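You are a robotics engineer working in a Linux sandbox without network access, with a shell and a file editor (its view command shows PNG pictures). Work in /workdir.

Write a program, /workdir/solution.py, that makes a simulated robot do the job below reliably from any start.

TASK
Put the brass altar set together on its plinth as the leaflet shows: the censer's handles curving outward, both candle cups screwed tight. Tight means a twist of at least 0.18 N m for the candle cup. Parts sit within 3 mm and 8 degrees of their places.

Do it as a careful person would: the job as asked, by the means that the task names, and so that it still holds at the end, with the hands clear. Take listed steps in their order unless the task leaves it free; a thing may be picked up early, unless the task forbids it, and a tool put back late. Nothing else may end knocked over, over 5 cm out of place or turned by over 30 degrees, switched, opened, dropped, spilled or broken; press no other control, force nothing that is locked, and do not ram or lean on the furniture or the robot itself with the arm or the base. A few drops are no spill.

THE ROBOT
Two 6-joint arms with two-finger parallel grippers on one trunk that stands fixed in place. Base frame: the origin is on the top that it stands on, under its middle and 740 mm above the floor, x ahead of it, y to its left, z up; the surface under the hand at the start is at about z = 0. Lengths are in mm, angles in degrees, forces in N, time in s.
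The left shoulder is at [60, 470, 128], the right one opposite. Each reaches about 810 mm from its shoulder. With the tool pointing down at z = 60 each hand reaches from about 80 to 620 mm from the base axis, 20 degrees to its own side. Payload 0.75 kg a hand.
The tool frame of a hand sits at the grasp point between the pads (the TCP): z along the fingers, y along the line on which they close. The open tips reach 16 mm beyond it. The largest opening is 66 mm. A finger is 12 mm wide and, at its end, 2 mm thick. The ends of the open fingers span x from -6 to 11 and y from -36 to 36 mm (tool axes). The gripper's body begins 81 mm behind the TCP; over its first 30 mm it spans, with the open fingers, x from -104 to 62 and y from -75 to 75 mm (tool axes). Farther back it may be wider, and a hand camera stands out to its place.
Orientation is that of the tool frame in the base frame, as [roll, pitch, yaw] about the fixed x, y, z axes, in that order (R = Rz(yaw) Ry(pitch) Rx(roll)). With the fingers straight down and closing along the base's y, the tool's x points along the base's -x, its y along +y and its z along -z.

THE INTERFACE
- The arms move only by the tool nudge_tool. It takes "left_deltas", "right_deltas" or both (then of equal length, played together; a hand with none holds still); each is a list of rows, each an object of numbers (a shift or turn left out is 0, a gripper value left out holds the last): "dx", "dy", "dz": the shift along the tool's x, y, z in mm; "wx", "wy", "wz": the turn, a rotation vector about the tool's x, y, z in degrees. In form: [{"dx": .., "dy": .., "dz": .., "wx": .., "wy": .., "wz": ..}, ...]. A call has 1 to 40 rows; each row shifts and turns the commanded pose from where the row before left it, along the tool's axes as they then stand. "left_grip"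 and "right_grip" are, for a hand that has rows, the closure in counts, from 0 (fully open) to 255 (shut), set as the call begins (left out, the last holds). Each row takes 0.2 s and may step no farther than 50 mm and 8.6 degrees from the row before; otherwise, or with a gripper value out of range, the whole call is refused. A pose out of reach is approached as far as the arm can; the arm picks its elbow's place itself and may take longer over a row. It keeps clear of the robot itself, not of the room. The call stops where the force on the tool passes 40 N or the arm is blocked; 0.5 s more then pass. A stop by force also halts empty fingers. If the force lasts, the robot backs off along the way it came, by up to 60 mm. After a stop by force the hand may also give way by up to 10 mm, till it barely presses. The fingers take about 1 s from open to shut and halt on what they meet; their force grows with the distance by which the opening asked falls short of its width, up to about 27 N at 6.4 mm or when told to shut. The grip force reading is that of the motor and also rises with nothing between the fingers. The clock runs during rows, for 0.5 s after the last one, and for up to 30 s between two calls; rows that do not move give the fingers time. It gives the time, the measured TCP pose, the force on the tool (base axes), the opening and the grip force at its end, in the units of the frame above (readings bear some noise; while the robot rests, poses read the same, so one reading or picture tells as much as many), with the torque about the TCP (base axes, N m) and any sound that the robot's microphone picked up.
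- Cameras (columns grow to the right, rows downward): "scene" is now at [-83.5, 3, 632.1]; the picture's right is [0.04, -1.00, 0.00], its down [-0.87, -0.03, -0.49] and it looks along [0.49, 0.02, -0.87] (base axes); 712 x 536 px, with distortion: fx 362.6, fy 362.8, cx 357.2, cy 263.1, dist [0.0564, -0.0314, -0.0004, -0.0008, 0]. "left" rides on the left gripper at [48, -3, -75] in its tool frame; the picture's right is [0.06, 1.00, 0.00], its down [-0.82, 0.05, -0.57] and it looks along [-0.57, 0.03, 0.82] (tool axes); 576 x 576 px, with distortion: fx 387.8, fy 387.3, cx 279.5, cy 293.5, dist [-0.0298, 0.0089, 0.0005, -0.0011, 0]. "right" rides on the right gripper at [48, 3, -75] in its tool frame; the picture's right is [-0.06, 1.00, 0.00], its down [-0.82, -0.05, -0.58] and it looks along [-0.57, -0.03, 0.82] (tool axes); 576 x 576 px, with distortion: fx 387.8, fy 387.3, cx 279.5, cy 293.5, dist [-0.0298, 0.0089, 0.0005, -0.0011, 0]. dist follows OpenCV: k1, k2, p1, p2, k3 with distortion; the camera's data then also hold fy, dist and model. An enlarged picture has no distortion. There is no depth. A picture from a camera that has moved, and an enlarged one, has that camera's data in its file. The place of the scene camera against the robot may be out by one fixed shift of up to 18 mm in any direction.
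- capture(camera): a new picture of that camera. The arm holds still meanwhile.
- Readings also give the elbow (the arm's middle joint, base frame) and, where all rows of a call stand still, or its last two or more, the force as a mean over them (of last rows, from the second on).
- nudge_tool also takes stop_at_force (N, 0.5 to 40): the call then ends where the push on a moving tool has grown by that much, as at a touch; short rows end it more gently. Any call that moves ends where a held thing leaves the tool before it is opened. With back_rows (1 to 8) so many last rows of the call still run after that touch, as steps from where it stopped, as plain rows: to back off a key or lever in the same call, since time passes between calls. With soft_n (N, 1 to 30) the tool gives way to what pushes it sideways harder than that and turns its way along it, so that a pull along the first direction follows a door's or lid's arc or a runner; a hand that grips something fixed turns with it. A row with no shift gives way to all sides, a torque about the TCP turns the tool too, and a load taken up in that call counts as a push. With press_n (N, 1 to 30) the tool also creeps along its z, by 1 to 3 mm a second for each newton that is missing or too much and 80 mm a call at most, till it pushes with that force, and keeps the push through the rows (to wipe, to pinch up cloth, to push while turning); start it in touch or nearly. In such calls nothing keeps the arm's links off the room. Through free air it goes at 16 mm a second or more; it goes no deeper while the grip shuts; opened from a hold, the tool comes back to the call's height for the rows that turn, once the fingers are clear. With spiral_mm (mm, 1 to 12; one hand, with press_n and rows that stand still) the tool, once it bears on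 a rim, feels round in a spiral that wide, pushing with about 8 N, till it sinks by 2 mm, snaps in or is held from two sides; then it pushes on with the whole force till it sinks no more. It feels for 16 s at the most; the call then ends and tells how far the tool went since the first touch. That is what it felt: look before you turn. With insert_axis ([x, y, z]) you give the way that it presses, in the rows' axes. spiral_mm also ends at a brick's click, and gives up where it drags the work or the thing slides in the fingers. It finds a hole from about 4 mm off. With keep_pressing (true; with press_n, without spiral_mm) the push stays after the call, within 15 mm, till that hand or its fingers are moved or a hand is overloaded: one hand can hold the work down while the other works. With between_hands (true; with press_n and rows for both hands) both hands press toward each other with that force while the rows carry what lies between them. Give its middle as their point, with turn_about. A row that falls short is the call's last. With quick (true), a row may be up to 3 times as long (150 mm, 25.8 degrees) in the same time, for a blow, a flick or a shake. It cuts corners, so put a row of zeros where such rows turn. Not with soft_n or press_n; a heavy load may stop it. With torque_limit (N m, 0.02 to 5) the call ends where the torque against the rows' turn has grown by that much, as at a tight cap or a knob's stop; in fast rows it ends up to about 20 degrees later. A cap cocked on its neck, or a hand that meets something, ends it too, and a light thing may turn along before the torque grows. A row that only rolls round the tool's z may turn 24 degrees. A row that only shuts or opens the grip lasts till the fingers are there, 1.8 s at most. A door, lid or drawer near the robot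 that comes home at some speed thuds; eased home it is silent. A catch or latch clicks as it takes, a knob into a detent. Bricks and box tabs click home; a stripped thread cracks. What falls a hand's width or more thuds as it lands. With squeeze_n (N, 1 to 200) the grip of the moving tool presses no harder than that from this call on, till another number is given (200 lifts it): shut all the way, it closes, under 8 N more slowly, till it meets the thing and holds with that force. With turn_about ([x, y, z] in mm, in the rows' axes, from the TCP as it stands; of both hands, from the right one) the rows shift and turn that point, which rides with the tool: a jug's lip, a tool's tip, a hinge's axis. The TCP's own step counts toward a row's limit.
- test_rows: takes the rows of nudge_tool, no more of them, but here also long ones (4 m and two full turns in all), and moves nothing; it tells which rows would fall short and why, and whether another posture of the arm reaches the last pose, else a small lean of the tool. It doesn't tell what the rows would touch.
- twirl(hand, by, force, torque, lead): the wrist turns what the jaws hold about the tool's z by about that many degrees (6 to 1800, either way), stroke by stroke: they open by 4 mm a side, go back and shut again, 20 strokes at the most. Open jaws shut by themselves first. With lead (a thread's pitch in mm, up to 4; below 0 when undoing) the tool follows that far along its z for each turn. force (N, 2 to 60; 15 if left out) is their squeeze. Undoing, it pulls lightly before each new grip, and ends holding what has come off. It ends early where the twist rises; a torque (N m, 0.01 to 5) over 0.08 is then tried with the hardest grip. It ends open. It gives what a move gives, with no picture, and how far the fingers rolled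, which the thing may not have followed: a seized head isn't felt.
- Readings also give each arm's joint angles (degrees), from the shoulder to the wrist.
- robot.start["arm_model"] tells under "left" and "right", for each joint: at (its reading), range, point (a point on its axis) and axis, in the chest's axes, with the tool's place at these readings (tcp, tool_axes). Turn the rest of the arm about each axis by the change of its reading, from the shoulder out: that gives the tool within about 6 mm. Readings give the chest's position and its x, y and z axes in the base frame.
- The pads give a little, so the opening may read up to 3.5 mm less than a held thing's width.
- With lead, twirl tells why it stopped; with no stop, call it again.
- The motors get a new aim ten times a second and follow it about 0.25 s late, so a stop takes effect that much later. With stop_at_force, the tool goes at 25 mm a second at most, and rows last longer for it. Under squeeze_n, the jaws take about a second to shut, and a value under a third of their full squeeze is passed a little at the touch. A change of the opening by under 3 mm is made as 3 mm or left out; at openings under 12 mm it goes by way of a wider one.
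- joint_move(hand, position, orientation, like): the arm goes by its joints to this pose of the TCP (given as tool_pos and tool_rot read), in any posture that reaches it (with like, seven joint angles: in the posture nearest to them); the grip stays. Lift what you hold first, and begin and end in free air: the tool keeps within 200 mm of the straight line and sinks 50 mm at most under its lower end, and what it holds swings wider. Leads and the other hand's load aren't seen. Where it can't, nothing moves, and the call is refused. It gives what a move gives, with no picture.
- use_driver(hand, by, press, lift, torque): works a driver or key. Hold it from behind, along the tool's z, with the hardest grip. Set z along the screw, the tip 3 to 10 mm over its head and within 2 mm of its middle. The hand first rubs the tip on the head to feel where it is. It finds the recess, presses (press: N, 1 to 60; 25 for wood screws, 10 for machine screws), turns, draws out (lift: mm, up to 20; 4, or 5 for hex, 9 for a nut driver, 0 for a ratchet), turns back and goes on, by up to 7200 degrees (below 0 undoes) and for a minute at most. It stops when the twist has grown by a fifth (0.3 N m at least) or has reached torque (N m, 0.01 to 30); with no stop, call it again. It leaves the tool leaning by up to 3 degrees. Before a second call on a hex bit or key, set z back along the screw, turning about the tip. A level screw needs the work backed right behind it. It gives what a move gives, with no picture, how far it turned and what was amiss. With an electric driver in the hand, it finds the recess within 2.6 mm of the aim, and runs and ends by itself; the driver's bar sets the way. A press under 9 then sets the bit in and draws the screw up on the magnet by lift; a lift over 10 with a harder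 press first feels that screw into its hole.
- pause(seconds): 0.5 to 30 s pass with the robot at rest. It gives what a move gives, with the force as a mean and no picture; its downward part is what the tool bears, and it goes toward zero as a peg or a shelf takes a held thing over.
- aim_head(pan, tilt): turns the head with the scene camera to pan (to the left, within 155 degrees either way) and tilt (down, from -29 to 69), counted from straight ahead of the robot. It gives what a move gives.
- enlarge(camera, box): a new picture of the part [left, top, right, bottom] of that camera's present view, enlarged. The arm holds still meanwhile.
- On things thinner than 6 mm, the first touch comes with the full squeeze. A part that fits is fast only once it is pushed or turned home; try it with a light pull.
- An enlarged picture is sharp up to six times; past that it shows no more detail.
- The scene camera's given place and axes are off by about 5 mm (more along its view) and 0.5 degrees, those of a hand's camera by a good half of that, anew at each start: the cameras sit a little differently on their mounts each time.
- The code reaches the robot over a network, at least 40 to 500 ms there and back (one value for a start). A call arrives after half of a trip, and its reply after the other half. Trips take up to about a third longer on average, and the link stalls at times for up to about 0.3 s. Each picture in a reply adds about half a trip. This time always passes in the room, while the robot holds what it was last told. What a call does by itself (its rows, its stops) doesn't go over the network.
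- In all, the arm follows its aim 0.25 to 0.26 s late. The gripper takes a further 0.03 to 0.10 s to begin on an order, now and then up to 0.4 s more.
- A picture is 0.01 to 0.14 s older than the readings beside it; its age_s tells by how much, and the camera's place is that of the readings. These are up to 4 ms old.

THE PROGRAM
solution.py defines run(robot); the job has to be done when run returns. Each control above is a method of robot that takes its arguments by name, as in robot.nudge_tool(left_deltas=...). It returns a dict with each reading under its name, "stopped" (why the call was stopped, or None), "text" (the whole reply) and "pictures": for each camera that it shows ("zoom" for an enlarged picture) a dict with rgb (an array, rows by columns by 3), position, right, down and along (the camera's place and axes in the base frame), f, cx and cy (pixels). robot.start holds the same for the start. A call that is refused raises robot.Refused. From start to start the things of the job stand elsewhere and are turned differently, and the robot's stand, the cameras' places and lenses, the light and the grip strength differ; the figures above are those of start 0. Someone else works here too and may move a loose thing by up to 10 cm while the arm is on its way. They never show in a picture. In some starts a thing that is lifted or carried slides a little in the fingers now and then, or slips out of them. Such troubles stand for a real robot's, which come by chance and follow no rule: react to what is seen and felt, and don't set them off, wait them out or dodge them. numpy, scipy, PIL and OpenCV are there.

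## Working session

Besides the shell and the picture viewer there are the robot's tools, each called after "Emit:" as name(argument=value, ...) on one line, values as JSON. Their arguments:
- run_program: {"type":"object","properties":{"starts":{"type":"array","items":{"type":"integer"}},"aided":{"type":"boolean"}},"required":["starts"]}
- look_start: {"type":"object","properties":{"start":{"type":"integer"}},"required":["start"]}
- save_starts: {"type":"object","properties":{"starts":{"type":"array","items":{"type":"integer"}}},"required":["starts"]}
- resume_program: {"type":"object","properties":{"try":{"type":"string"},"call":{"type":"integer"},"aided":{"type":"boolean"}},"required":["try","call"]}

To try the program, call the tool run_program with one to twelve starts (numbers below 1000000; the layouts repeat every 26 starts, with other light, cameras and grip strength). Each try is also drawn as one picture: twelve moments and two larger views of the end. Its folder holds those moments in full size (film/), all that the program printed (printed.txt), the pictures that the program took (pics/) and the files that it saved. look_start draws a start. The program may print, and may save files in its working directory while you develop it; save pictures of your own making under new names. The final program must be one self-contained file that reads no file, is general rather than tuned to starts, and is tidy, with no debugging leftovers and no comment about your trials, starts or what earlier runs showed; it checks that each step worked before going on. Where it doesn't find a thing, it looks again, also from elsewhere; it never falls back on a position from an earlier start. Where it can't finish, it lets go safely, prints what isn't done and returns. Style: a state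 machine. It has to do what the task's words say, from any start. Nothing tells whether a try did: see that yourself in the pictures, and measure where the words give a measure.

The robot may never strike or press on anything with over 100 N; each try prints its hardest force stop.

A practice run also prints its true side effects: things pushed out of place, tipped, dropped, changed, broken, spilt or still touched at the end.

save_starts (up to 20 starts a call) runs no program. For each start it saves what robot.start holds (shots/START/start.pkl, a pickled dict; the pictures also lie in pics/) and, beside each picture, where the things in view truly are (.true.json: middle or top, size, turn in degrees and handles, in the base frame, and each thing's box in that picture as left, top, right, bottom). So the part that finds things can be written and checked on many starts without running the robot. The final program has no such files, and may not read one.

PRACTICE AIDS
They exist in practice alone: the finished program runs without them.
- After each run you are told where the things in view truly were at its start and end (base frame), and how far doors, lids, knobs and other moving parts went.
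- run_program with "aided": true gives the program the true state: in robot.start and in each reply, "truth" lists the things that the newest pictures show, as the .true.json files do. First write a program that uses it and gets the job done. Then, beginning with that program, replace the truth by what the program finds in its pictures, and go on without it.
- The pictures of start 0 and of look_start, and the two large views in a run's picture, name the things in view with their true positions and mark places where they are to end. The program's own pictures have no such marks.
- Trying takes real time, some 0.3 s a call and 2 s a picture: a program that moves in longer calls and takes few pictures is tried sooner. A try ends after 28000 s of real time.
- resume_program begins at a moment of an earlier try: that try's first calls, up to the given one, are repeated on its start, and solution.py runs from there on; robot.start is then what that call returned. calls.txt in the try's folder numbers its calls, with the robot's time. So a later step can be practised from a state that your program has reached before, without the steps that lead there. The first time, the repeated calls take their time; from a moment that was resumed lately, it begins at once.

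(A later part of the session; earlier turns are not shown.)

```bash
cd /workdir && cat src/f_planner.py
```

```text
from e_world import *


# ---------------------------------------------------------------- room to move

# The robot itself keeps a hand this far from its arm's base and from the camera's pole.
SHY_OF_ROBOT = 23.0
HAND_CORNERS = HAND.vertices
FINGER_CORNERS = np.vstack([mesh.vertices for mesh in (FINGER_ENDS[0], FINGER_ROOTS[0])])


def height_of_hand(poses, opening):
    """How high the fingers and the gripper's body are above the table at tool poses."""
    up, fingers = poses[..., 2, :], FINGER_CORNERS + (0, opening / 2, 0)
    return [(up[..., :3] @ corners.T).min(-1) + up[..., 3]
            for corners in (np.vstack([fingers, fingers * (1, -1, 1)]), HAND_CORNERS)]


def home_of(arm):
    """Where an idle hand waits: out of the way, with its camera on the middle of the table."""
    y = arm.shoulder[1, 3]
    return shift(300, y, 280) @ spin("z", -78 * np.sign(y)) @ spin("y", 168)


class Room:
    """Tells how much room an arm has among everything else."""

    def __init__(self, world, arm, ignoring=(), adding=()):
        self.arm = arm
        ignoring = [arm.load, *arm.bodies[1:], *ignoring]
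        points = np.vstack([apply(body.world, body.mesh.cloud) for body in (*world.bodies, *adding) if body not in ignoring])
        self.points = points[points[:, 2] > 1.5]
        self.tree = KDTree(self.points, balanced_tree=False)
        self.robot_points = np.vstack([apply(arm.shoulder, ARM_BASE.sparse), CAMERA_POLE.mesh.sparse])

    def near(self, T, middle, radius):
        found = self.tree.query_ball_point(apply(T, middle), radius, return_sorted=False)
        return apply(inverse(T), self.points[found])

    def at(self, T, closed, opened):
        """The room, up to 30 mm, of the fingers between two openings and of the rest of the arm."""
        fingers, hand = height_of_hand(T, opened)
        fingers = min(fingers, finger_distances(self.near(T, (0, 0, -30), 100), closed, opened).min(initial=30))
        hand = min(hand, hand_distances(self.near(T, (-20, 0, -125), 135)).min(initial=30))
        hand = min(hand, hand_distances(apply(inverse(T), self.robot_points)).min() - SHY_OF_ROBOT)
        forearm = apply(self.arm.linkage.poses(self.arm.solve(T))[1], np.linspace((0, 0, 0), (0, 0, FOREARM + 20), 9))
        return fingers, min(hand, self.tree.query(forearm, distance_upper_bound=90)[0].min() - 50)

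    def in_transit(self, T):
        """The least room of the fingers as they are, the arm and what it holds."""
        fingers, hand = self.at(T, self.arm.opening, self.arm.opening)
        room, load = min(fingers, hand - 5), self.arm.load
        if load:
            points = apply(T @ load.T, load.mesh.sparse)
            room = min(room, points[:, 2].min(), self.tree.query(points, distance_upper_bound=32)[0].min() - 2)
        return room

    def penalty(self, poses, closed, opened):
        """The cost of how near the hand comes to things at the poses, as it opens or closes."""
        fingers, hand = np.min([self.at(T, closed, opened) for T in poses], axis=0)
        if fingers < 0.8 or hand < 0:
            return np.inf
        return max(0, 1.5 - fingers / 4) ** 2 + max(0, 2 - hand / 12) ** 2 + (hand < 7) * (27 - hand)

    def way_out(self, T):
        """Where the hand is to lift what it has taken: straight up, unless that is tight and a slant leaves more room."""
        def spare(direction):
            return min(self.in_transit(pose(p=direction * far) @ T) - far / 6 for far in range(12, 61, 12))

        if spare(UP) > 0:
            return shift(z=25) @ T
        slants = [(spin("z", yaw) @ spin("y", lean))[:3, 2] for lean in (25, 50, 72) for yaw in range(0, 360, 45)]
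        slants = [direction for direction in slants if self.arm.can_glide(T, pose(p=direction * 45) @ T)]
        return pose(p=max([UP] + slants, key=lambda direction: spare(direction) + 3 * direction[2]) * 45) @ T

    def raised(self, T, height):
        """Readings for the pose lifted to a height, drawn in, pushed out or turned as far as the arm needs."""
        joints, outward = self.arm.solve(T), unit((T[:3, 3] - self.arm.shoulder[:3, 3]) * (1, 1, 0))
        options = self.arm.solve(pose(p=np.outer([0, -20, 20, -40, 40, -70, -110], outward) + UP * (height - T[2, 3])) @ T)
        options = joints + (options - joints + 180) % 360 - 180
        return np.clip(options[np.argmin(np.maximum(strain(options), 1.5))], *JOINT_LIMITS)

    def way(self, start, goal, margin):
        """The readings at the corners of the lowest clear way between two tool poses, or None."""
        ends = self.arm.solve(np.array([start, goal]))
        rooms = [self.in_transit(T) - 1.5 for T in (start, goal)]
        low, high = sorted((start[2, 3], goal[2, 3]))
        for height in [low, *(high + rise for rise in (0, 30, 60, 100, 150, 210))]:
            corners = [ends[0], *(self.raised(T, height) for T in (start, goal) if T[2, 3] < height - 1), ends[1]]
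            poses = self.arm.linkage.poses(self.arm.sweep(corners, 12, ease=False))[2]
            tapers = [room + margin * gap(poses, T)[0] / 90 for room, T in zip(rooms, (start, goal))]
            needed = np.minimum(margin, np.minimum(*tapers))
            order = np.argsort(np.arange(len(poses)) % 5, kind="stable")
            if all(self.in_transit(poses[k]) >= needed[k] for k in order):
                return corners
        return None


# ---------------------------------------------------------------- choosing grasps

TAKE, SEAT, SET_DOWN, OFFER, RECEIVE = "take", "seat", "set down", "offer", "receive"
HOVER, SHORT_DROP = 12.0, 2.0
# A hand that leans farther than this hides the seat from the other cameras.
CLEAR_VIEW = 40.0
# Handles and cups are light enough to be turned into line by pads that close on them askew.
SKEWS = [pose(p=PINCH - 2 * UP) @ from_twist((0, 0, 0, 13 * x, 0, 13 * z)) @ pose(p=-PINCH)
         for x, z in itertools.product((-1, 0, 1), repeat=2)]
SWIVELS = {HANDLE: (-50, -25, 25, 50), CUP: (-22, 22)}
Move = namedtuple("Move", "action arm subject part_pose tool_pose width opening")
Stroke = namedtuple("Stroke", "arm grasp first middle last")


def standoff(mesh, grasp):
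    """How far the open hand stays back from a grasp so as to be clear of the part and see it."""
    return float(np.clip(FINGERTIP + 14 - apply(inverse(grasp), mesh.vertices)[:, 2].min(), 45, 95))


def free_spots(world, part, count=10):
    """Places on the table, between the arms, that leave room for a part and a hand."""
    bodies = [body for body in world.things + [CAMERA_POLE] if body is not part]
    tree = KDTree(np.vstack([apply(body.world, body.mesh.cloud)[:, :2] for body in bodies]))
    grid = np.mgrid[100:480:15, -330:331:15].reshape(2, -1).T.astype(float)
    room = tree.query(grid)[0] - np.linalg.norm(part.mesh.high[:2])
    merit = np.where(room > 28, np.minimum(room, 70) - np.abs(grid[:, 1]) / 8 - np.abs(grid[:, 0] - 230) / 10, -np.inf)
    spots = []
    while len(spots) < count and np.isfinite(merit.max()):
        spots.append(grid[merit.argmax()])
        merit[np.linalg.norm(grid - spots[-1], axis=1) < 90] = -np.inf
    return np.reshape(spots, (-1, 2))


def way_to_let_go(world, arm):
    """A move that sets the held part down as it hangs, or None."""
    room, part, opening, moves = Room(world, arm), arm.load, opening_for(arm.opening), []
    for spot, yaw in itertools.product(free_spots(world, part), range(0, 360, 30)):
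        T = spin("z", yaw) @ arm.pose
        fingers, hand = height_of_hand(T, opening)
        lowest = min(apply(T @ part.T, part.mesh.vertices)[:, 2].min(), fingers - 2, hand - 9)
        T = shift(*spot - apply(T @ part.T, part.mesh.middle)[:2], -lowest) @ T
        cost = strain(arm.solve(np.array([T, shift(z=25) @ T]))).max() + room.penalty([T], arm.opening, opening)
        moves.append((cost, Move(SET_DOWN, arm, None, T @ part.T, T, arm.opening, opening)))
    cost, move = min(moves, key=lambda pair: pair[0], default=(np.inf, None))
    return move if np.isfinite(cost) else None


def best_stroke(world, cup):
    """The arm, the grasp and the range of clockwise turns that do best for screwing a cup on, or None."""
    point, width = CUP.pinches[0].point, CUP.pinches[0].width
    grasps = [pose(p=np.negative(point)) @ T for T in CUP.grasps.poses if T[2, 2] < -0.6 and T[1, 1] > 0]
    turns, best, best_merit = np.arange(720, 0, -10), None, 0
    for arm, other in itertools.permutations(world.arms):
        room = Room(world, arm, [cup] + other.bodies[1:])
        for grasp in grasps:
            tools = pose(p=apply(cup.world, point)) @ spin("z", turns[:36]) @ grasp
            rooms = (room.at(T, width, opening_for(width)) if cost < 1.3 else (0, 0)
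                     for T, cost in zip(tools, strain(arm.solve(tools))))
            free = [fingers > 6 and hand > 14 for fingers, hand in rooms] * 2
            for clear, run in itertools.groupby(zip(free, turns), key=lambda pair: pair[0]):
                run = [turn for _, turn in run][:25]
                merit, middle = clear * (run[0] - run[-1]) * grasp[2, 2] ** 2, run[len(run) // 2]
                entry = arm.solve(tools[(720 - middle) // 10 % 36] @ shift(z=-45))
                if merit > best_merit and run[0] - run[-1] >= 30 and np.isfinite(strain(entry)):
                    best, best_merit = Stroke(arm, grasp, run[0], middle, run[-1]), merit
    return best


class Route:
    """The cheapest chain of moves that brings one of some parts to one of some places, or else to a free spot.

    It is a shortest path in a graph whose nodes are holds and resting poses. An edge's cost is at first
    hopeful; the room that the hand has is only measured for the edges of the best chain so far."""

    GOAL, START = 0, 1

    def __init__(self, world, parts, places, shunned=(), foreseen=()):
        self.world, self.parts, self.kind, self.shunned, self.foreseen = world, parts, parts[0].kind, shunned, foreseen
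        self.grasps, self.nodes, self.batches, self.rooms = self.kind.grasps, 2, [], {}
        holder = next((arm for arm in world.arms if arm.load is parts[0]), None)
        if holder:
            held = inverse(parts[0].T)
            like = self.nearest_grasp(held)
            self.grasps = Grasps(*(np.r_[known, [new]] for known, new in zip(self.grasps, (
                self.turn @ held, self.grasps.widths[like], 0))))
        every = np.arange(len(self.grasps.poses))
        self.holds = {arm: self.new_nodes(len(every)) for arm in world.arms}
        if holder:
            self.holds[holder][-1] = self.START
        for arm, holds in self.holds.items():
            for part in [] if holder else parts:
                self.link(TAKE, arm, part, part.world @ self.kind.copies[:, None], every, self.START, holds)
            for name in places:
                self.link(SEAT, arm, name, world.seat(name) @ self.kind.copies[:, None], every, holds, self.GOAL)
        self.cost, self.moves = self.search()
        if self.cost > 4:
            self.link_regrasps(every, self.kind.steady, final=not places)
            if places:
                self.link_handovers(like if holder else None)
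            if self.kind is HANDLE and not holder:
                self.link_skews(every, [0])
            self.cost, self.moves = self.search()
        if self.cost > 12 and self.kind.fallen:
            self.link_regrasps(every, self.kind.fallen, final=False)
            if not holder:
                self.link_skews(every, SWIVELS.get(self.kind, []))
            self.cost, self.moves = self.search()

    def nearest_grasp(self, held):
        """The listed grasp most like the one that the hand has; the part's symmetry may turn it."""
        distance, angle = gap(self.kind.copies[:, None] @ held, self.grasps.poses)
        turn, like = np.unravel_index(np.argmin(distance + angle), angle.shape)
        self.turn = self.kind.copies[turn]
        return like

    def new_nodes(self, count):
        self.nodes += count
        return np.arange(self.nodes - count, self.nodes)

    def link(self, action, arm, subject, part_poses, grasps, sources, targets, extra=0.0, wider=0.0):
        """Adds an edge for each pose of the part and grasp that the arm can reach; tells which those are."""
        tools = part_poses @ self.grasps.poses[grasps]
        shape = tools.shape[:-2]
        chosen = tools[..., 2, 2] < (0.35 if action in (OFFER, RECEIVE) else -0.3)
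        if action in (TAKE, RECEIVE):
            chosen &= grasps < len(self.kind.grasps.poses)
        tools, part_poses = tools[chosen], np.broadcast_to(part_poses, shape + (4, 4))[chosen]
        grasps, sources, targets, extra = (np.broadcast_to(v, shape)[chosen] for v in (grasps, sources, targets, extra))
        rise = PLACES[subject].depth + HOVER if action == SEAT else 25
        costs = np.max([strain(arm.solve(T)) for T in (tools, tools @ shift(z=-50), shift(z=rise) @ tools)], axis=0)
        lean = angle_between(tools[:, :3, 2], -UP)
        costs = costs + 0.3 + extra + (lean / (120 if action in (OFFER, RECEIVE) else 45)) ** 2
        costs += (action in (TAKE, RECEIVE)) * self.grasps.costs[grasps]
        costs += (action == SEAT) * (np.maximum(lean - CLEAR_VIEW, 0) / 18) ** 2
        fingers, hand = height_of_hand(tools, opening_for(self.grasps.widths.max()))
        costs[(fingers < -5) | (hand < 7)] = np.inf
        for shunned in self.shunned:
            if shunned.action == action and shunned.arm is arm:
                distance, angle = gap(tools, shunned.tool_pose)
                costs += 2.0 * ((distance < 25) & (angle < 25))
        kept = np.isfinite(costs)
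        self.batches.append(dict(action=action, arm=arm, subject=subject, wider=wider, part_poses=part_poses[kept],
                                 grasps=grasps[kept], sources=sources[kept], targets=targets[kept],
                                 costs=costs[kept], judged=set()))
        chosen[chosen] = kept
        return chosen

    def link_skews(self, every, swivels):
        """Edges that take a part askew; their pose of the part is the one that it gets in the hand.

        A skew turns the hand a little about its own axes; a swivel turns it about the vertical and opens it wider."""
        poses, opening = self.grasps.poses, opening_for(self.grasps.widths.max())
        for (arm, holds), part, skew, swivel in itertools.product(self.holds.items(), self.parts, SKEWS, swivels):
            tools = part.world @ self.kind.copies[:, None] @ poses @ skew
            pinches = (tools @ pose(p=PINCH))[..., :3, 3]
            tools = pose(p=pinches) @ spin("z", swivel) @ pose(p=-pinches) @ tools
            lift = np.clip(1.3 - height_of_hand(tools, opening)[0], 0, 2)
            self.link(TAKE, arm, part, shift(z=lift) @ tools @ inverse(poses), every, self.START, holds,
                      1.5 + lift / 2 + abs(swivel) / 12, abs(swivel) / 2)

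    def link_regrasps(self, every, rests, final):
        """Edges that set the part down on the table and, unless that is final, take it again."""
        rests = np.array([spin("z", yaw) @ rest for rest in rests
                          for yaw in range(0, 360 // len(self.kind.copies) if abs(rest[2, 2]) > 0.99 else 360, 30)])
        spots = free_spots(self.world, self.parts[0])
        poses = (shift(spots[:, :1], spots[:, 1:]) @ rests).reshape(-1, 1, 1, 4, 4) @ self.kind.copies[:, None]
        level = np.abs((poses @ self.grasps.poses)[..., 2, 1]) < 0.26
        station, turn, grasps = np.nonzero(level)
        nodes, poses = self.new_nodes(len(poses))[station], poses[station, turn, 0]
        for arm, holds in self.holds.items():
            self.link(SET_DOWN, arm, None, poses, grasps, holds[grasps], self.GOAL if final else nodes, 2.0)
            self.link(TAKE, arm, None, poses, grasps, nodes, holds[grasps])

    def link_handovers(self, like):
        """Edges that pass the part from hand to hand."""
        if self.kind.handovers is None:
            return
        gives, takes, turns, costs = self.kind.handovers
        if like is not None:
            pairs = np.r_[np.arange(len(gives)), np.flatnonzero(gives == like)]
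            gives = np.r_[gives, np.full(len(pairs) - len(gives), len(self.grasps.poses) - 1)]
            takes, turns, costs = takes[pairs], turns[pairs], costs[pairs]
        poses = np.array([pose(p=point) @ spin("z", yaw) @ spin("x", tilt) @ spin("y", nod)
                          for point in ((190, 0, 170), (200, 0, 240)) for yaw in range(0, 360, 30)
                          for tilt in (-60, -30, 0, 30, 60) for nod in (-45, 0, 45)])
        offers, pair_offer = np.unique(gives, return_inverse=True)
        for giver, taker in itertools.permutations(self.world.arms):
            nodes = self.new_nodes(len(poses) * len(offers)).reshape(len(poses), -1)
            possible = self.link(OFFER, giver, None, poses[:, None], offers, self.holds[giver][offers], nodes, 2.5)
            station, pair = np.nonzero(possible[:, pair_offer])
            self.link(RECEIVE, taker, None, poses[station] @ turns[pair], takes[pair],
                      nodes[station, pair_offer[pair]], self.holds[taker][takes[pair]], costs[pair])

    def move(self, batch, k):
        T, grasp = batch["part_poses"][k], batch["grasps"][k]
        width = self.grasps.widths[grasp]
        return Move(batch["action"], batch["arm"], batch["subject"], T, T @ self.grasps.poses[grasp], width,
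                    opening_for(width + batch["wider"]))

    def penalty(self, move):
        """What the nearness of other things adds to a move's cost."""
        moved = move.subject if move.action == TAKE and move.subject else self.parts[0] if len(self.parts) == 1 else None
        if (move.arm, moved) not in self.rooms:
            others = [body for arm in self.world.arms if arm is not move.arm for body in arm.bodies[1:]]
            self.rooms[move.arm, moved] = Room(self.world, move.arm, [moved] + others, self.foreseen)
        poses = [shift(z=SHORT_DROP * (move.action == SET_DOWN)) @ move.tool_pose @ shift(z=-back) for back in (0, 20, 45)]
        if move.action == SEAT:
            poses.append(shift(z=PLACES[move.subject].depth / 2 + HOVER) @ move.tool_pose)
        return self.rooms[move.arm, moved].penalty(poses, move.width, move.opening)

    def search(self):
        """The cost and the moves of the best chain whose edges have all been judged."""
        if not self.batches:
            return np.inf, []
        sources, targets, costs = (np.concatenate([b[key] for b in self.batches]) for key in ("sources", "targets", "costs"))
        firsts = np.cumsum([0] + [len(batch["costs"]) for batch in self.batches])
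        order = np.argsort(sources, kind="stable")
        nodes, starts = np.unique(sources[order], return_index=True)
        leaving = dict(zip(nodes, np.split(order, starts[1:])))
        for _ in range(1500 if len(order) else 0):
            to_go = np.full(self.nodes, np.inf)
            to_go[self.GOAL] = 0
            ranked_costs, ranked_targets = costs[order], targets[order]
            for _ in range(8):
                to_go[nodes] = np.minimum.reduceat(ranked_costs + to_go[ranked_targets], starts)
            if np.isinf(to_go[self.START]):
                break
            chain, node = [], self.START
            while node != self.GOAL:
                edge = leaving[node][np.argmin(costs[leaving[node]] + to_go[targets[leaving[node]]])]
                number = np.searchsorted(firsts, edge, side="right") - 1
                chain.append((edge, self.batches[number], edge - firsts[number]))
                node = targets[edge]
            hopeful = [(edge, batch, k) for edge, batch, k in chain if k not in batch["judged"]]
            for edge, batch, k in hopeful:
                batch["judged"].add(k)
                costs[edge] = batch["costs"][k] = costs[edge] + self.penalty(self.move(batch, k))
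            if sum(costs[edge] for edge, _, _ in chain) < to_go[self.START] + 0.15:
                return to_go[self.START], [self.move(batch, k) for _, batch, k in chain]
        return np.inf, []


def rescue(world):
    """The moves that bring to a free spot a part which the growing set would hem in, if there is one."""
    seats = {None: world.plinth.world}
    for name, place in PLACES.items():
        seats[name] = seats[place.bearer] @ place.seat
    for part in world.loose():
        if np.all(np.abs(apply(inverse(world.plinth.world), part.middle)) < PLINTH.mesh.high + 110):
            foreseen = [Body(place.kind.mesh, seats[name]) for name, place in PLACES.items()
                        if PARTS.index(place.kind) <= PARTS.index(part.kind)]
            now, later = Route(world, [part], []), Route(world, [part], [], foreseen=foreseen)
            if later.cost > max(now.cost + 1.5, 6):
                return now.moves
    return []
```

```bash
cd /workdir && cat dev/tr.sh; cat dev/t81.py; cat runs/032_start154/printed.txt | head -20; bash dev/tr.sh 032_start154 900 1100 70 170
```

```text
#!/bin/bash
# tr.sh RUN from to [lines]
awk -v a=$2 -v b=$3 '/^\[/{n=substr($1,2)+0} n>=a&&n<=b' /workdir/runs/$1*/trace.txt | grep -v "push\|\] choose\|\] survey\|\] decide\|look.*plinth" | cut -c1-${5:-130} | head -${4:-40}
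import glob,re,sys,collections
S=collections.defaultdict(list)
for pat in sys.argv[1:]:
  for f in sorted(glob.glob(f'/workdir/runs/{pat}*/trace.txt')):
    cur=None
    for l in open(f):
        m=re.match(r'\[(\d+) .*?\] (\w+) ?(.*)',l)
        if m:
            st=m[2]
            if st=='carry':
                g=re.match(r'seat:(\w)(\d+) (.*)',m[3]); cur=[g[3].split()[-1],int(g[2]),0]
            elif st=='insert' and cur: cur[2]+=1
            elif st=='release' and cur: S[cur[0],min(cur[1]//15*15,60)].append(str(cur[2])); cur=None
        elif l.startswith('Trouble') and cur:
            if 'DROP' not in l and 'held thing' not in l: S[cur[0],min(cur[1]//15*15,60)].append('X%d'%cur[2])
            cur=None
for k in sorted(S):
    c=collections.Counter(S[k]); print(k,dict(sorted(c.items())))
tw13/18/24/32; tw13/7/11/35; 943:set_down; 1019:insert; 1068:insert; 1114:insert; !1173:insert:the candle cup does not go in; 1227:insert; 1270:insert; 1317:insert; !1374:insert:the candle cup does not go in; 1388:set_down; 1460:insert; 1504:insert; 1546:insert; tw16/27/27/33; tw22/24/23/29
The altar set is together.
[906 1264s 1900r] screw 
      offset [-0.5 0.1 -3.3 -0.8 0.8 -0.0]
      shut 25.9 of 26.6 force 32.9
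      twist 13 7 11 35
[918 1278s 1925r] leave_cup 
      offset [0.1 0.1 -3.3 -0.7 0.6 -0.0]
[922 1281s 1931r] reach take:r24 set :r24 take:l36 seat:l40 first cup
   look 104 s1.3 cup:95/95 
[931 1299s 1945r] grasp 
      shut 25.1 of 26.6 force 33.2
   look 105 s0.4 cup:85 
[943 1313s 1956r] set_down set :r25 take:l36 seat:l40 first cup
   look 106 s0.1 cup:84 
   look 107 s2.9 cup:88 
[958 1347s 1989r] reach take:l36 seat:l40 first cup
   look 108 s2.5 cup:95/96 
[967 1365s 2001r] grasp 
      shut 25.9 of 26.6 force 33.4
   look 109 s0.6 cup:94 
[977 1377s 2010r] carry seat:l39 first cup
[980 1389s 2022r] align 
      offset [-3.0 1.2 17.6 -0.3 0.1 -0.0]
      offset [0.2 0.2 15.2 -0.1 -0.1 -0.0]
[995 1404s 2044r] insert 
      offset [1.1 1.0 8.0 -0.1 -0.8 -0.0]
[1002 1411s 2064r] align 
      offset [1.7 1.4 15.4 0.0 -1.2 -0.0]
[1006 1415s 2074r] insert 
      offset [2.3 -1.1 7.9 -0.3 -0.4 -0.0]
[1014 1423s 2095r] align 
      offset [1.9 1.2 11.1 -0.1 -0.3 -0.0]
[1019 1428s 2104r] insert 
      offset [1.7 0.0 7.7 -0.3 0.5 0.0]
[1027 1437s 2127r] align 
      offset [1.7 0.9 11.7 -0.2 0.2 0.0]
[1036 1445s 2139r] insert 
      offset [-0.5 1.4 6.4 -0.0 0.2 0.0]
[1046 1456s 2165r] align 
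      offset [-1.4 0.4 10.7 0.0 0.6 0.0]
[1052 1461s 2175r] insert 
      offset [1.9 -0.2 7.4 0.2 0.6 0.0]
[1060 1469s 2198r] align 
      offset [0.4 0.8 9.3 -0.0 0.6 0.0]
[1068 1477s 2210r] insert 
      offset [-0.4 2.4 6.0 -0.1 0.9 0.0]
[1076 1487s 2238r] align 
      offset [-1.1 1.1 12.7 -0.2 1.3 0.0]
[1083 1493s 2247r] insert 
      offset [0.7 -0.1 7.1 0.4 0.2 0.0]
[1091 1501s 2269r] align 
      offset [-1.1 -0.3 14.6 0.6 0.1 -0.0]
[1098 1508s 2279r] insert 
      offset [2.2 0.4 7.1 -0.1 -0.1 -0.0]
```

```bash
cd /workdir && cat dev/dbg.py
```

```text
"""Runs the machine with a record of each look (overlay pictures in dbg/), snapshots and resumption."""
from u import *
import os,traceback,glob
import g_machine as G
from g_machine import *
from log import Recorder
Move.__new__.__defaults__=(40.0,)
def short(k): return k.name.split()[-1]
KINDS=PARTS+[PLINTH,BLOCK,LEAFLET]
SHARED={**{'k'+k.name:k for k in KINDS},**{'m'+k.name:k.mesh for k in KINDS},'hand':HAND,'base':ARM_BASE,'up':UPPER_LINK,'fore':FORE_LINK,'pole':CAMERA_POLE,'polem':CAMERA_POLE.mesh,
  **{'f%d'%i:m for i,m in enumerate(FINGER_ENDS+FINGER_ROOTS)}}
IDS={id(v):k for k,v in SHARED.items()}
class P(pickle.Pickler):
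    def persistent_id(s,o):
        if isinstance(o,Recorder): return 'robot'
        if isinstance(o,(Fit,View)) or type(o).__name__ in('function','method'): return 'none'
        if isinstance(o,np.ndarray) and o.ndim==3 and o.shape[0]>400 and o.dtype==np.uint8: return 'img%d,%d'%o.shape[:2]
        return IDS.get(id(o))
class U(pickle.Unpickler):
    robot=None
    def persistent_load(s,k):
        if k.startswith('img'): return np.zeros(tuple(map(int,k[3:].split(',')))+(3,),np.uint8)
        return s.robot if k=='robot' else None if k=='none' else SHARED[k]
def load(path,robot=None):
    u=U(open(path,'rb')); u.robot=robot; A,state=u.load()
    for o,k in((A,'step'),(A,'carry'),(A,'hand_over'),(A.world,'look')): vars(o).pop(k,None)
    return A,state
def name(b): return short(b.kind) if hasattr(b,'kind') else 'finger'
def mkview(frame,png,focal,centre):
    v=View.__new__(View); v.rgb=cv2.imdecode(np.frombuffer(png,np.uint8),1).astype(np.float32); v.focal,v.centre,v.frame,v.camera=focal,centre,frame,frame; v.size=np.array(v.rgb.shape[1::-1]); return v
def prior(run,n=None):
    f=run if n is None else sorted(glob.glob(f'/workdir/runs/{run}*'))[0]+'/see/%03d.prior'%n
    w,views,watched,a=U(open(f,'rb')).load(); vars(w).pop('look',None)
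    return w,[mkview(*v) for v in views],watched,a
def f1(v): return '['+' '.join('%.1f'%x for x in np.ravel(v))+']'
FIT=[None]; _fit=Fit.__init__
def fit_logged(s,*a,**k): FIT[0]=s; _fit(s,*a,**k)
Fit.__init__=fit_logged
_ident=World.identify
def ident_logged(s,view,blob,kinds):
    t=_ident(s,view,blob,kinds)
    print('   found',f"{short(t.kind)} q{t.quality:.2f} {f1(t.middle)} tilt {angle_between(t.world[:3,2],UP):.0f}" if t else f'nothing at {f1(view.on_level(blob.mean(0),20))} n{len(blob)}'); return t
World.identify=ident_logged
_forget=World.forget
def forget_logged(s,t): print('   forget',short(t.kind),f1(t.middle)); _forget(s,t)
World.forget=forget_logged
_shut=Assembly.shut_on
def shut_logged(s,arm,width):
    try: _shut(s,arm,width)
    finally: print('      shut',arm.opening,'of',width,'force',arm.reply[arm.side+'_grasp_force'])
Assembly.shut_on=shut_logged
_seat=Assembly.look_at_seat
def seat_logged(s,*a,**k):
    o=_seat(s,*a,**k); print('      offset',f1(o)); return o
Assembly.look_at_seat=seat_logged
_glide=Arm.glide
def glide_logged(s,goal,pace=4.,free=True,**k):
    a=s.pose; _glide(s,goal,pace,free,**k); p=s.load.T[:3,3] if s.load else PINCH
    if not free: print('      push',f1(apply(goal,p)-apply(a,p)),'miss',f1(apply(s.pose,p)-apply(goal,p)),'F',f1(s.reply[s.side+'_force']))
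Arm.glide=glide_logged
def instrument(robot,limit=None,snap=None):
    for d in('dbg','snap','see'): os.makedirs(d,exist_ok=True)
    robot=Recorder(robot); base=0; state=None
    if snap:
        A,state=load(snap,robot); base=int(os.path.basename(snap)[:4])
    else: A=Assembly(robot)
    w=A.world; count=[0]; t0=time.time(); look=w.look
    def logged(views,watched,*a,**k):
        watched=list(watched); count[0]+=1
        P(open(f'see/{count[0]:03d}.prior','wb')).dump((w,[(v.frame,cv2.imencode('.png',v.rgb.clip(0,255).round().astype(np.uint8))[1].tobytes(),v.focal,v.centre) for v in views],watched,a))
        t=time.time(); ok=look(views,watched,*a,**k); f=FIT[0]
        txt=' '.join(f"{name(b)}:"+'/'.join('%d'%(100*f.agreement(b,v)[0]) if f.agreement(b,v)[1] else '-' for v in views) for b in ok)
        bad=[name(b) for b in watched if b not in ok and any(v.shows(b) for v in views)]
        print(f"   look {count[0]} s{f.surprise if f else 0:.1f} {txt}",('NOT '+' '.join(bad)) if bad else '')
        for i,v in enumerate(views):
            cv2.imwrite(f'dbg/{count[0]:03d}_{i}.jpg',draw(v,w.bodies,[b for b in watched if v.shows(b)])[...,::-1],[1,93])
        pickle.dump([[(IDS[id(b.mesh)],inverse(v.frame.world)@b.world,b in ok) for b in w.bodies] for v in views],open(f'see/{count[0]:03d}.post','wb'))
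        return ok
    w.look=logged
    seq=A.seq=[]
    def step(fn):
        t=fn.__name__; extra=''
        if t in('reach','carry','set_down','hand_over') and A.moves:
            extra=' '.join(f"{m.action[:4]}:{m.arm.side[0]}{angle_between(m.tool_pose[:3,2],-UP):.0f}" for m in A.moves)+' '+str(A.moves[-1].subject)
        n=base+len(robot.log)
        print(f"[{n} {robot.clock:.0f}s {time.time()-t0:.0f}r] {t} {extra}",flush=True)
        P(open(f'snap/{n:04d}_{t}.pkl','wb')).dump((A,t))
        for e in robot.log[:-3]: e[2].pop('pictures',None)
        if limit and t=='choose' and len(w.seated)>=limit: raise SystemExit
        k=len(A.twists)
        def guarded():
            try: return fn()
            except Trouble as e: seq.append(f'{n}:{e}' if 'DROP' in str(e) else f'!{n}:{t}:{str(e)[:70]}'); raise
            except Exception as e: traceback.print_exc(file=sys.stdout,limit=-4); seq.append(f'!!{n}:{t}:{e!r}'[:100]); raise
        guarded.__name__=t
        nxt=Assembly.step(A,guarded)
        if t=='screw': print('      twist',' '.join('%d'%round(100*x) for x in A.twists[k:]))
        if t=='reach_for_cup' and A.stroke: print('      stroke',A.stroke.arm.side,'lean %.0f'%angle_between(A.stroke.grasp[:3,2],-UP),A.stroke.first,A.stroke.last)
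        if t in('search','set_down') or t=='reach' and nxt==A.survey or t=='insert' and A.attempts in(3,6,9): seq.append(f'{n}:{t}')
        if t=='screw' and A.hard_strokes: seq.append('tw'+'/'.join('%d'%round(100*x) for x in A.twists[max(k,len(A.twists)-4):]))
        return nxt
    A.step=step
    return A,robot,state
def run(robot,limit=None,snap=None,hook=None,quiet=1):
    out=sys.stdout; sys.stdout=open('trace.txt','w')
    A,robot,state=instrument(robot,limit,glob.glob('/workdir/runs/'+snap)[0] if snap else None)
    try:
        if hook: state=hook(A) or state
        state=getattr(A,state or 'begin')
        while state: state=A.step(state)
    except SystemExit: pass
    except Exception: traceback.print_exc(file=sys.stdout,limit=-4)
    pickle.dump([(n,k,{x:y for x,y in r.items() if x!='pictures'}) for n,k,r in robot.log],open('log.pkl','wb'))
    sys.stdout.close(); sys.stdout=out
    print('; '.join(A.seq)[:1100])
    for l in open('trace.txt').readlines()[-quiet:]: print(l.rstrip()[:160])
def dropper(seed,share=1.0,kinds=None,most=70):
    """Practice only: lets parts fall on their way, tilted at random, once each."""
    rng=np.random.default_rng(seed); left={short(k):k.count for k in PARTS if not kinds or short(k) in kinds}
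    def hook(A):
        for st in('carry','hand_over'):
            def state(orig=getattr(A,st)):
                arm,k=A.arm,short(A.part.kind)
                if left.get(k,0)>0:
                    left[k]-=1
                    if rng.random()<share:
                        A.park(A.other(arm)); room=Room(A.world,arm)
                        for _ in range(60):
                            T=blend(arm.pose,A.moves[0].tool_pose,rng.uniform(0,.7)); T[2,3]=rng.uniform(90,170)
                            a=rng.uniform(0,6.3); T[:3,:3]=rot(np.array([np.cos(a),np.sin(a),0])*rng.uniform(0,most))@T[:3,:3]
                            if strain(arm.solve(T))<3 and room.in_transit(T)>22: break
                        else: return orig()
                        A.travel(arm,T); arm.grip(66); arm.follow([arm.joints]*3); arm.grip(0); raise Trouble('DROP '+k)
                return orig()
            state.__name__=st; setattr(A,st,state)
    return hook
```

```bash
cd /workdir && awk '/^\[/{n=substr($1,2)+0} n>=977&&n<=1120' runs/032_start154/trace.txt | grep -v "\] choose\|\] survey" | cut -c1-150 | head -120
```

```text
[977 1377s 2010r] decide 
[977 1377s 2010r] carry seat:l39 first cup
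[980 1389s 2022r] align 
   look 110 s4.3 cup:86/-/83 plinth:-/78/64 foot:-/-/61 foot:-/78/- stand:-/0/64 bowl:-/65/51 lid:-/87/76 handle:-/88/- stem:-/93/100 dish:82/90/100 N
      offset [-3.0 1.2 17.6 -0.3 0.1 -0.0]
   look 111 s2.2 cup:83/-/93 plinth:-/82/58 foot:-/-/55 foot:-/76/- stand:-/0/60 bowl:-/68/58 lid:-/94/100 handle:-/75/- stem:-/94/100 dish:83/88/100 
      offset [0.2 0.2 15.2 -0.1 -0.1 -0.0]
[995 1404s 2044r] insert 
      push [0.8 -0.6 -4.0] miss [1.1 0.3 0.2] F [-1.0 2.7 2.2]
      push [-1.0 -0.2 -4.0] miss [1.4 -0.4 3.7] F [11.6 -14.4 2.5]
      push [-1.4 0.4 -4.0] miss [1.7 -0.5 4.0] F [-0.4 0.6 7.0]
   look 112 s2.3 cup:87/-/100 plinth:-/79/55 foot:-/-/55 foot:-/80/- stand:-/0/66 bowl:-/62/56 lid:-/100/- handle:-/-/- stem:50/87/88 dish:83/87/100 N
      offset [1.1 1.0 8.0 -0.1 -0.8 -0.0]
      push [0.0 0.0 5.6] miss [0.3 -0.1 1.6] F [-0.8 1.2 -7.4]
[1002 1411s 2064r] align 
   look 113 s3.1 cup:85/-/96 plinth:-/80/57 foot:-/-/61 foot:-/78/- bowl:-/60/50 lid:-/94/100 handle:-/66/- stem:-/87/95 dish:81/88/100 NOT stand hand
      offset [1.7 1.4 15.4 0.0 -1.2 -0.0]
[1006 1415s 2074r] insert 
      push [-0.3 0.2 -4.0] miss [0.1 -0.9 3.5] F [13.5 -16.7 1.7]
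      push [-0.1 0.9 -4.0] miss [-0.8 -0.6 1.2] F [13.1 -16.0 1.7]
      push [0.8 0.7 -4.0] miss [0.5 -2.6 3.7] F [4.1 -6.7 10.6]
      push [-0.5 2.6 -4.1] miss [0.7 -2.8 4.1] F [5.5 -8.3 10.3]
   look 114 s2.4 cup:87/-/100 plinth:-/83/56 foot:-/-/52 foot:-/80/- stand:-/0/62 bowl:-/64/54 lid:-/100/- handle:-/100/- stem:-/88/78 dish:84/89/100 
      offset [2.3 -1.1 7.9 -0.3 -0.4 -0.0]
      push [0.0 0.0 5.7] miss [1.4 1.8 -2.4] F [-0.2 -1.2 -8.6]
[1014 1423s 2095r] align 
   look 115 s2.2 cup:82/-/100 plinth:-/80/50 foot:-/-/61 foot:-/76/- stand:-/0/57 bowl:-/58/53 lid:-/96/100 handle:-/66/- stem:-/82/86 dish:83/88/100 
      offset [1.9 1.2 11.1 -0.1 -0.3 -0.0]
[1019 1428s 2104r] insert 
      push [0.3 -0.0 -4.0] miss [-0.4 -0.2 0.9] F [1.7 -1.2 4.8]
      push [0.4 0.2 -4.0] miss [0.5 -1.9 2.7] F [4.0 -6.3 9.6]
      push [-0.5 1.9 -4.0] miss [0.6 -1.9 4.0] F [1.7 -3.1 5.9]
      push [-0.6 1.9 -4.1] miss [0.6 -1.8 4.1] F [-5.1 3.6 0.8]
   look 116 s2.2 cup:85/-/100 plinth:-/81/53 foot:-/-/52 foot:-/87/- stand:-/0/66 bowl:-/62/56 lid:-/100/- handle:-/0/- stem:-/88/78 dish:84/87/100 NO
      offset [1.7 0.0 7.7 -0.3 0.5 0.0]
      push [0.0 0.0 5.9] miss [0.7 0.3 -2.0] F [0.2 1.7 -7.7]
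[1027 1437s 2127r] align 
   look 117 s3.6 cup:80/-/100 plinth:-/81/50 foot:-/-/57 foot:-/76/- stand:-/0/62 bowl:-/72/51 lid:-/100/100 handle:-/75/- stem:-/88/89 dish:83/88/100
      offset [1.7 0.9 11.7 -0.2 0.2 0.0]
[1036 1445s 2139r] insert 
      push [-0.8 0.3 -4.0] miss [0.8 0.2 2.4] F [2.5 -1.9 5.4]
      push [-0.8 -0.1 -4.0] miss [-0.1 -0.6 2.1] F [0.3 -1.1 4.9]
      push [0.1 0.6 -4.0] miss [0.3 -0.1 2.6] F [1.8 -1.3 6.8]
      push [-0.3 0.2 -4.0] miss [1.2 -0.2 3.4] F [5.7 -5.9 9.3]
      push [-1.2 0.2 -4.0] miss [1.3 -0.2 3.8] F [2.2 -1.6 7.0]
      push [-1.3 0.2 -4.0] miss [1.3 -0.2 4.0] F [3.5 -1.5 7.8]
   look 118 s3.6 cup:97/-/100 plinth:100/79/48 foot:-/-/57 foot:-/78/- stand:-/0/73 bowl:-/72/56 lid:-/100/- handle:-/-/- stem:50/88/82 dish:83/89/100
      offset [-0.5 1.4 6.4 -0.0 0.2 0.0]
      push [0.0 0.0 7.2] miss [-1.5 0.4 -3.2] F [0.0 -0.2 -8.5]
[1046 1456s 2165r] align 
   look 119 s2.9 cup:84/-/100 plinth:-/80/54 foot:-/-/63 foot:-/78/- stand:-/0/57 bowl:-/62/52 lid:-/100/- handle:-/0/- stem:-/100/87 dish:84/87/100 N
      offset [-1.4 0.4 10.7 0.0 0.6 0.0]
[1052 1461s 2175r] insert 
      push [0.3 0.3 -4.0] miss [0.8 -0.0 1.0] F [1.4 -2.5 4.2]
      push [-0.8 0.1 -4.0] miss [0.6 0.2 1.9] F [14.3 -17.8 3.0]
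      push [-0.6 -0.2 -4.0] miss [1.0 -1.0 3.7] F [7.2 -8.3 12.3]
      push [-1.0 1.0 -4.0] miss [1.0 -1.1 4.1] F [4.7 -7.7 10.1]
   look 120 s2.3 cup:100/-/95 plinth:-/81/53 foot:-/-/55 foot:-/78/- stand:-/0/73 bowl:-/66/56 lid:-/100/- handle:-/-/- stem:-/88/76 dish:81/86/100 NO
      offset [1.9 -0.2 7.4 0.2 0.6 0.0]
      push [0.0 0.0 6.2] miss [-0.1 1.7 -4.2] F [-0.2 -0.6 -8.2]
[1060 1469s 2198r] align 
   look 121 s2.1 cup:79/-/100 plinth:-/80/53 foot:-/-/55 foot:-/85/- stand:-/0/73 bowl:-/62/53 lid:-/100/- handle:-/-/- stem:-/88/81 dish:83/89/100 NO
      offset [0.4 0.8 9.3 -0.0 0.6 0.0]
[1068 1477s 2210r] insert 
      push [0.0 0.2 -4.0] miss [-0.1 0.4 0.0] F [2.3 -1.6 5.5]
      push [0.1 -0.3 -4.0] miss [1.2 0.7 2.4] F [0.0 -1.1 7.0]
      push [-1.2 -0.6 -4.0] miss [1.3 -1.1 4.4] F [3.9 -3.4 10.0]
      push [-1.3 1.0 -4.0] miss [1.0 -0.1 3.6] F [-3.5 7.2 4.4]
   look 122 s2.7 cup:100/-/96 plinth:-/80/51 foot:-/-/52 foot:-/80/- bowl:-/76/60 lid:-/100/- stem:75/94/82 dish:82/87/100 NOT stand handle handle ste
      offset [-0.4 2.4 6.0 -0.1 0.9 0.0]
      push [0.0 0.0 7.6] miss [-1.4 -0.1 -1.0] F [1.2 -0.3 -7.2]
[1076 1487s 2238r] align 
   look 123 s2.8 cup:93/-/95 plinth:-/83/50 foot:-/-/56 foot:-/76/- stand:-/0/71 bowl:-/74/56 lid:-/100/100 handle:-/-/- stem:-/88/92 dish:81/88/100 N
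      offset [-1.1 1.1 12.7 -0.2 1.3 0.0]
[1083 1493s 2247r] insert 
      push [-0.1 0.2 -4.0] miss [0.5 0.8 0.9] F [12.9 -17.8 1.8]
      push [-0.5 -0.7 -4.0] miss [1.3 0.4 2.6] F [0.7 -0.1 8.2]
      push [-1.2 -0.3 -4.0] miss [1.7 -1.0 4.2] F [5.6 -6.5 11.4]
      push [-1.7 1.0 -4.1] miss [1.6 -0.9 4.1] F [3.9 -3.0 7.2]
   look 124 s2.1 cup:100/-/95 plinth:-/77/54 foot:-/-/57 foot:-/78/- stand:-/0/68 bowl:-/72/55 lid:-/100/- stem:-/88/77 dish:83/88/100 NOT handle hand
      offset [0.7 -0.1 7.1 0.4 0.2 0.0]
      push [0.0 0.0 6.5] miss [-1.5 1.2 1.0] F [0.4 0.5 -8.4]
[1091 1501s 2269r] align 
   look 125 s2.0 cup:93/-/93 plinth:-/84/56 foot:-/-/57 foot:-/85/- stand:-/0/64 bowl:-/73/46 lid:-/100/100 handle:-/-/- stem:-/82/92 dish:81/87/100 N
      offset [-1.1 -0.3 14.6 0.6 0.1 -0.0]
[1098 1508s 2279r] insert 
      push [-0.2 0.1 -4.0] miss [0.3 -0.7 -0.8] F [-6.3 6.6 -0.9]
      push [-0.2 0.8 -4.0] miss [0.4 -1.0 4.0] F [1.7 -5.0 8.8]
      push [-0.4 1.0 -4.0] miss [0.5 -1.3 4.0] F [1.2 -5.6 9.5]
   look 126 s2.0 cup:100/-/95 plinth:-/82/55 foot:-/-/52 foot:-/75/- stand:-/0/62 bowl:-/70/55 lid:-/100/- stem:-/88/83 dish:79/89/100 NOT handle hand
      offset [2.2 0.4 7.1 -0.1 -0.1 -0.0]
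      push [0.0 0.0 6.5] miss [1.0 1.3 0.4] F [1.3 -2.4 -6.6]
[1105 1515s 2300r] align 
   look 127 s2.3 cup:86/-/100 plinth:-/83/50 foot:-/-/56 foot:-/78/- stand:-/0/57 bowl:-/70/51 lid:-/100/75 handle:-/-/- stem:-/100/92 dish:82/90/100 
      offset [2.1 2.0 14.2 -0.2 -0.9 -0.0]
[1114 1523s 2311r] insert 
      push [-0.6 -0.3 -4.0] miss [-0.5 0.1 -0.6] F [1.5 -2.5 4.1]
      push [0.5 0.1 -4.0] miss [0.3 -1.1 3.2] F [5.5 -5.6 9.9]
      push [-0.3 1.1 -4.0] miss [0.4 -1.2 4.1] F [4.6 -5.2 10.2]
      push [-0.4 1.2 -4.0] miss [0.4 -1.3 3.9] F [4.5 -8.3 11.1]
   look 128 s2.0 cup:97/-/94 plinth:-/81/52 foot:-/-/65 foot:-/76/- stand:-/0/73 bowl:-/73/51 lid:-/100/- stem:100/88/78 dish:81/88/100 NOT handle han
      offset [-0.7 0.3 6.9 0.0 0.2 0.0]
      push [0.0 0.0 6.7] miss [0.9 1.3 1.8] F [-0.2 0.2 -8.0]
```

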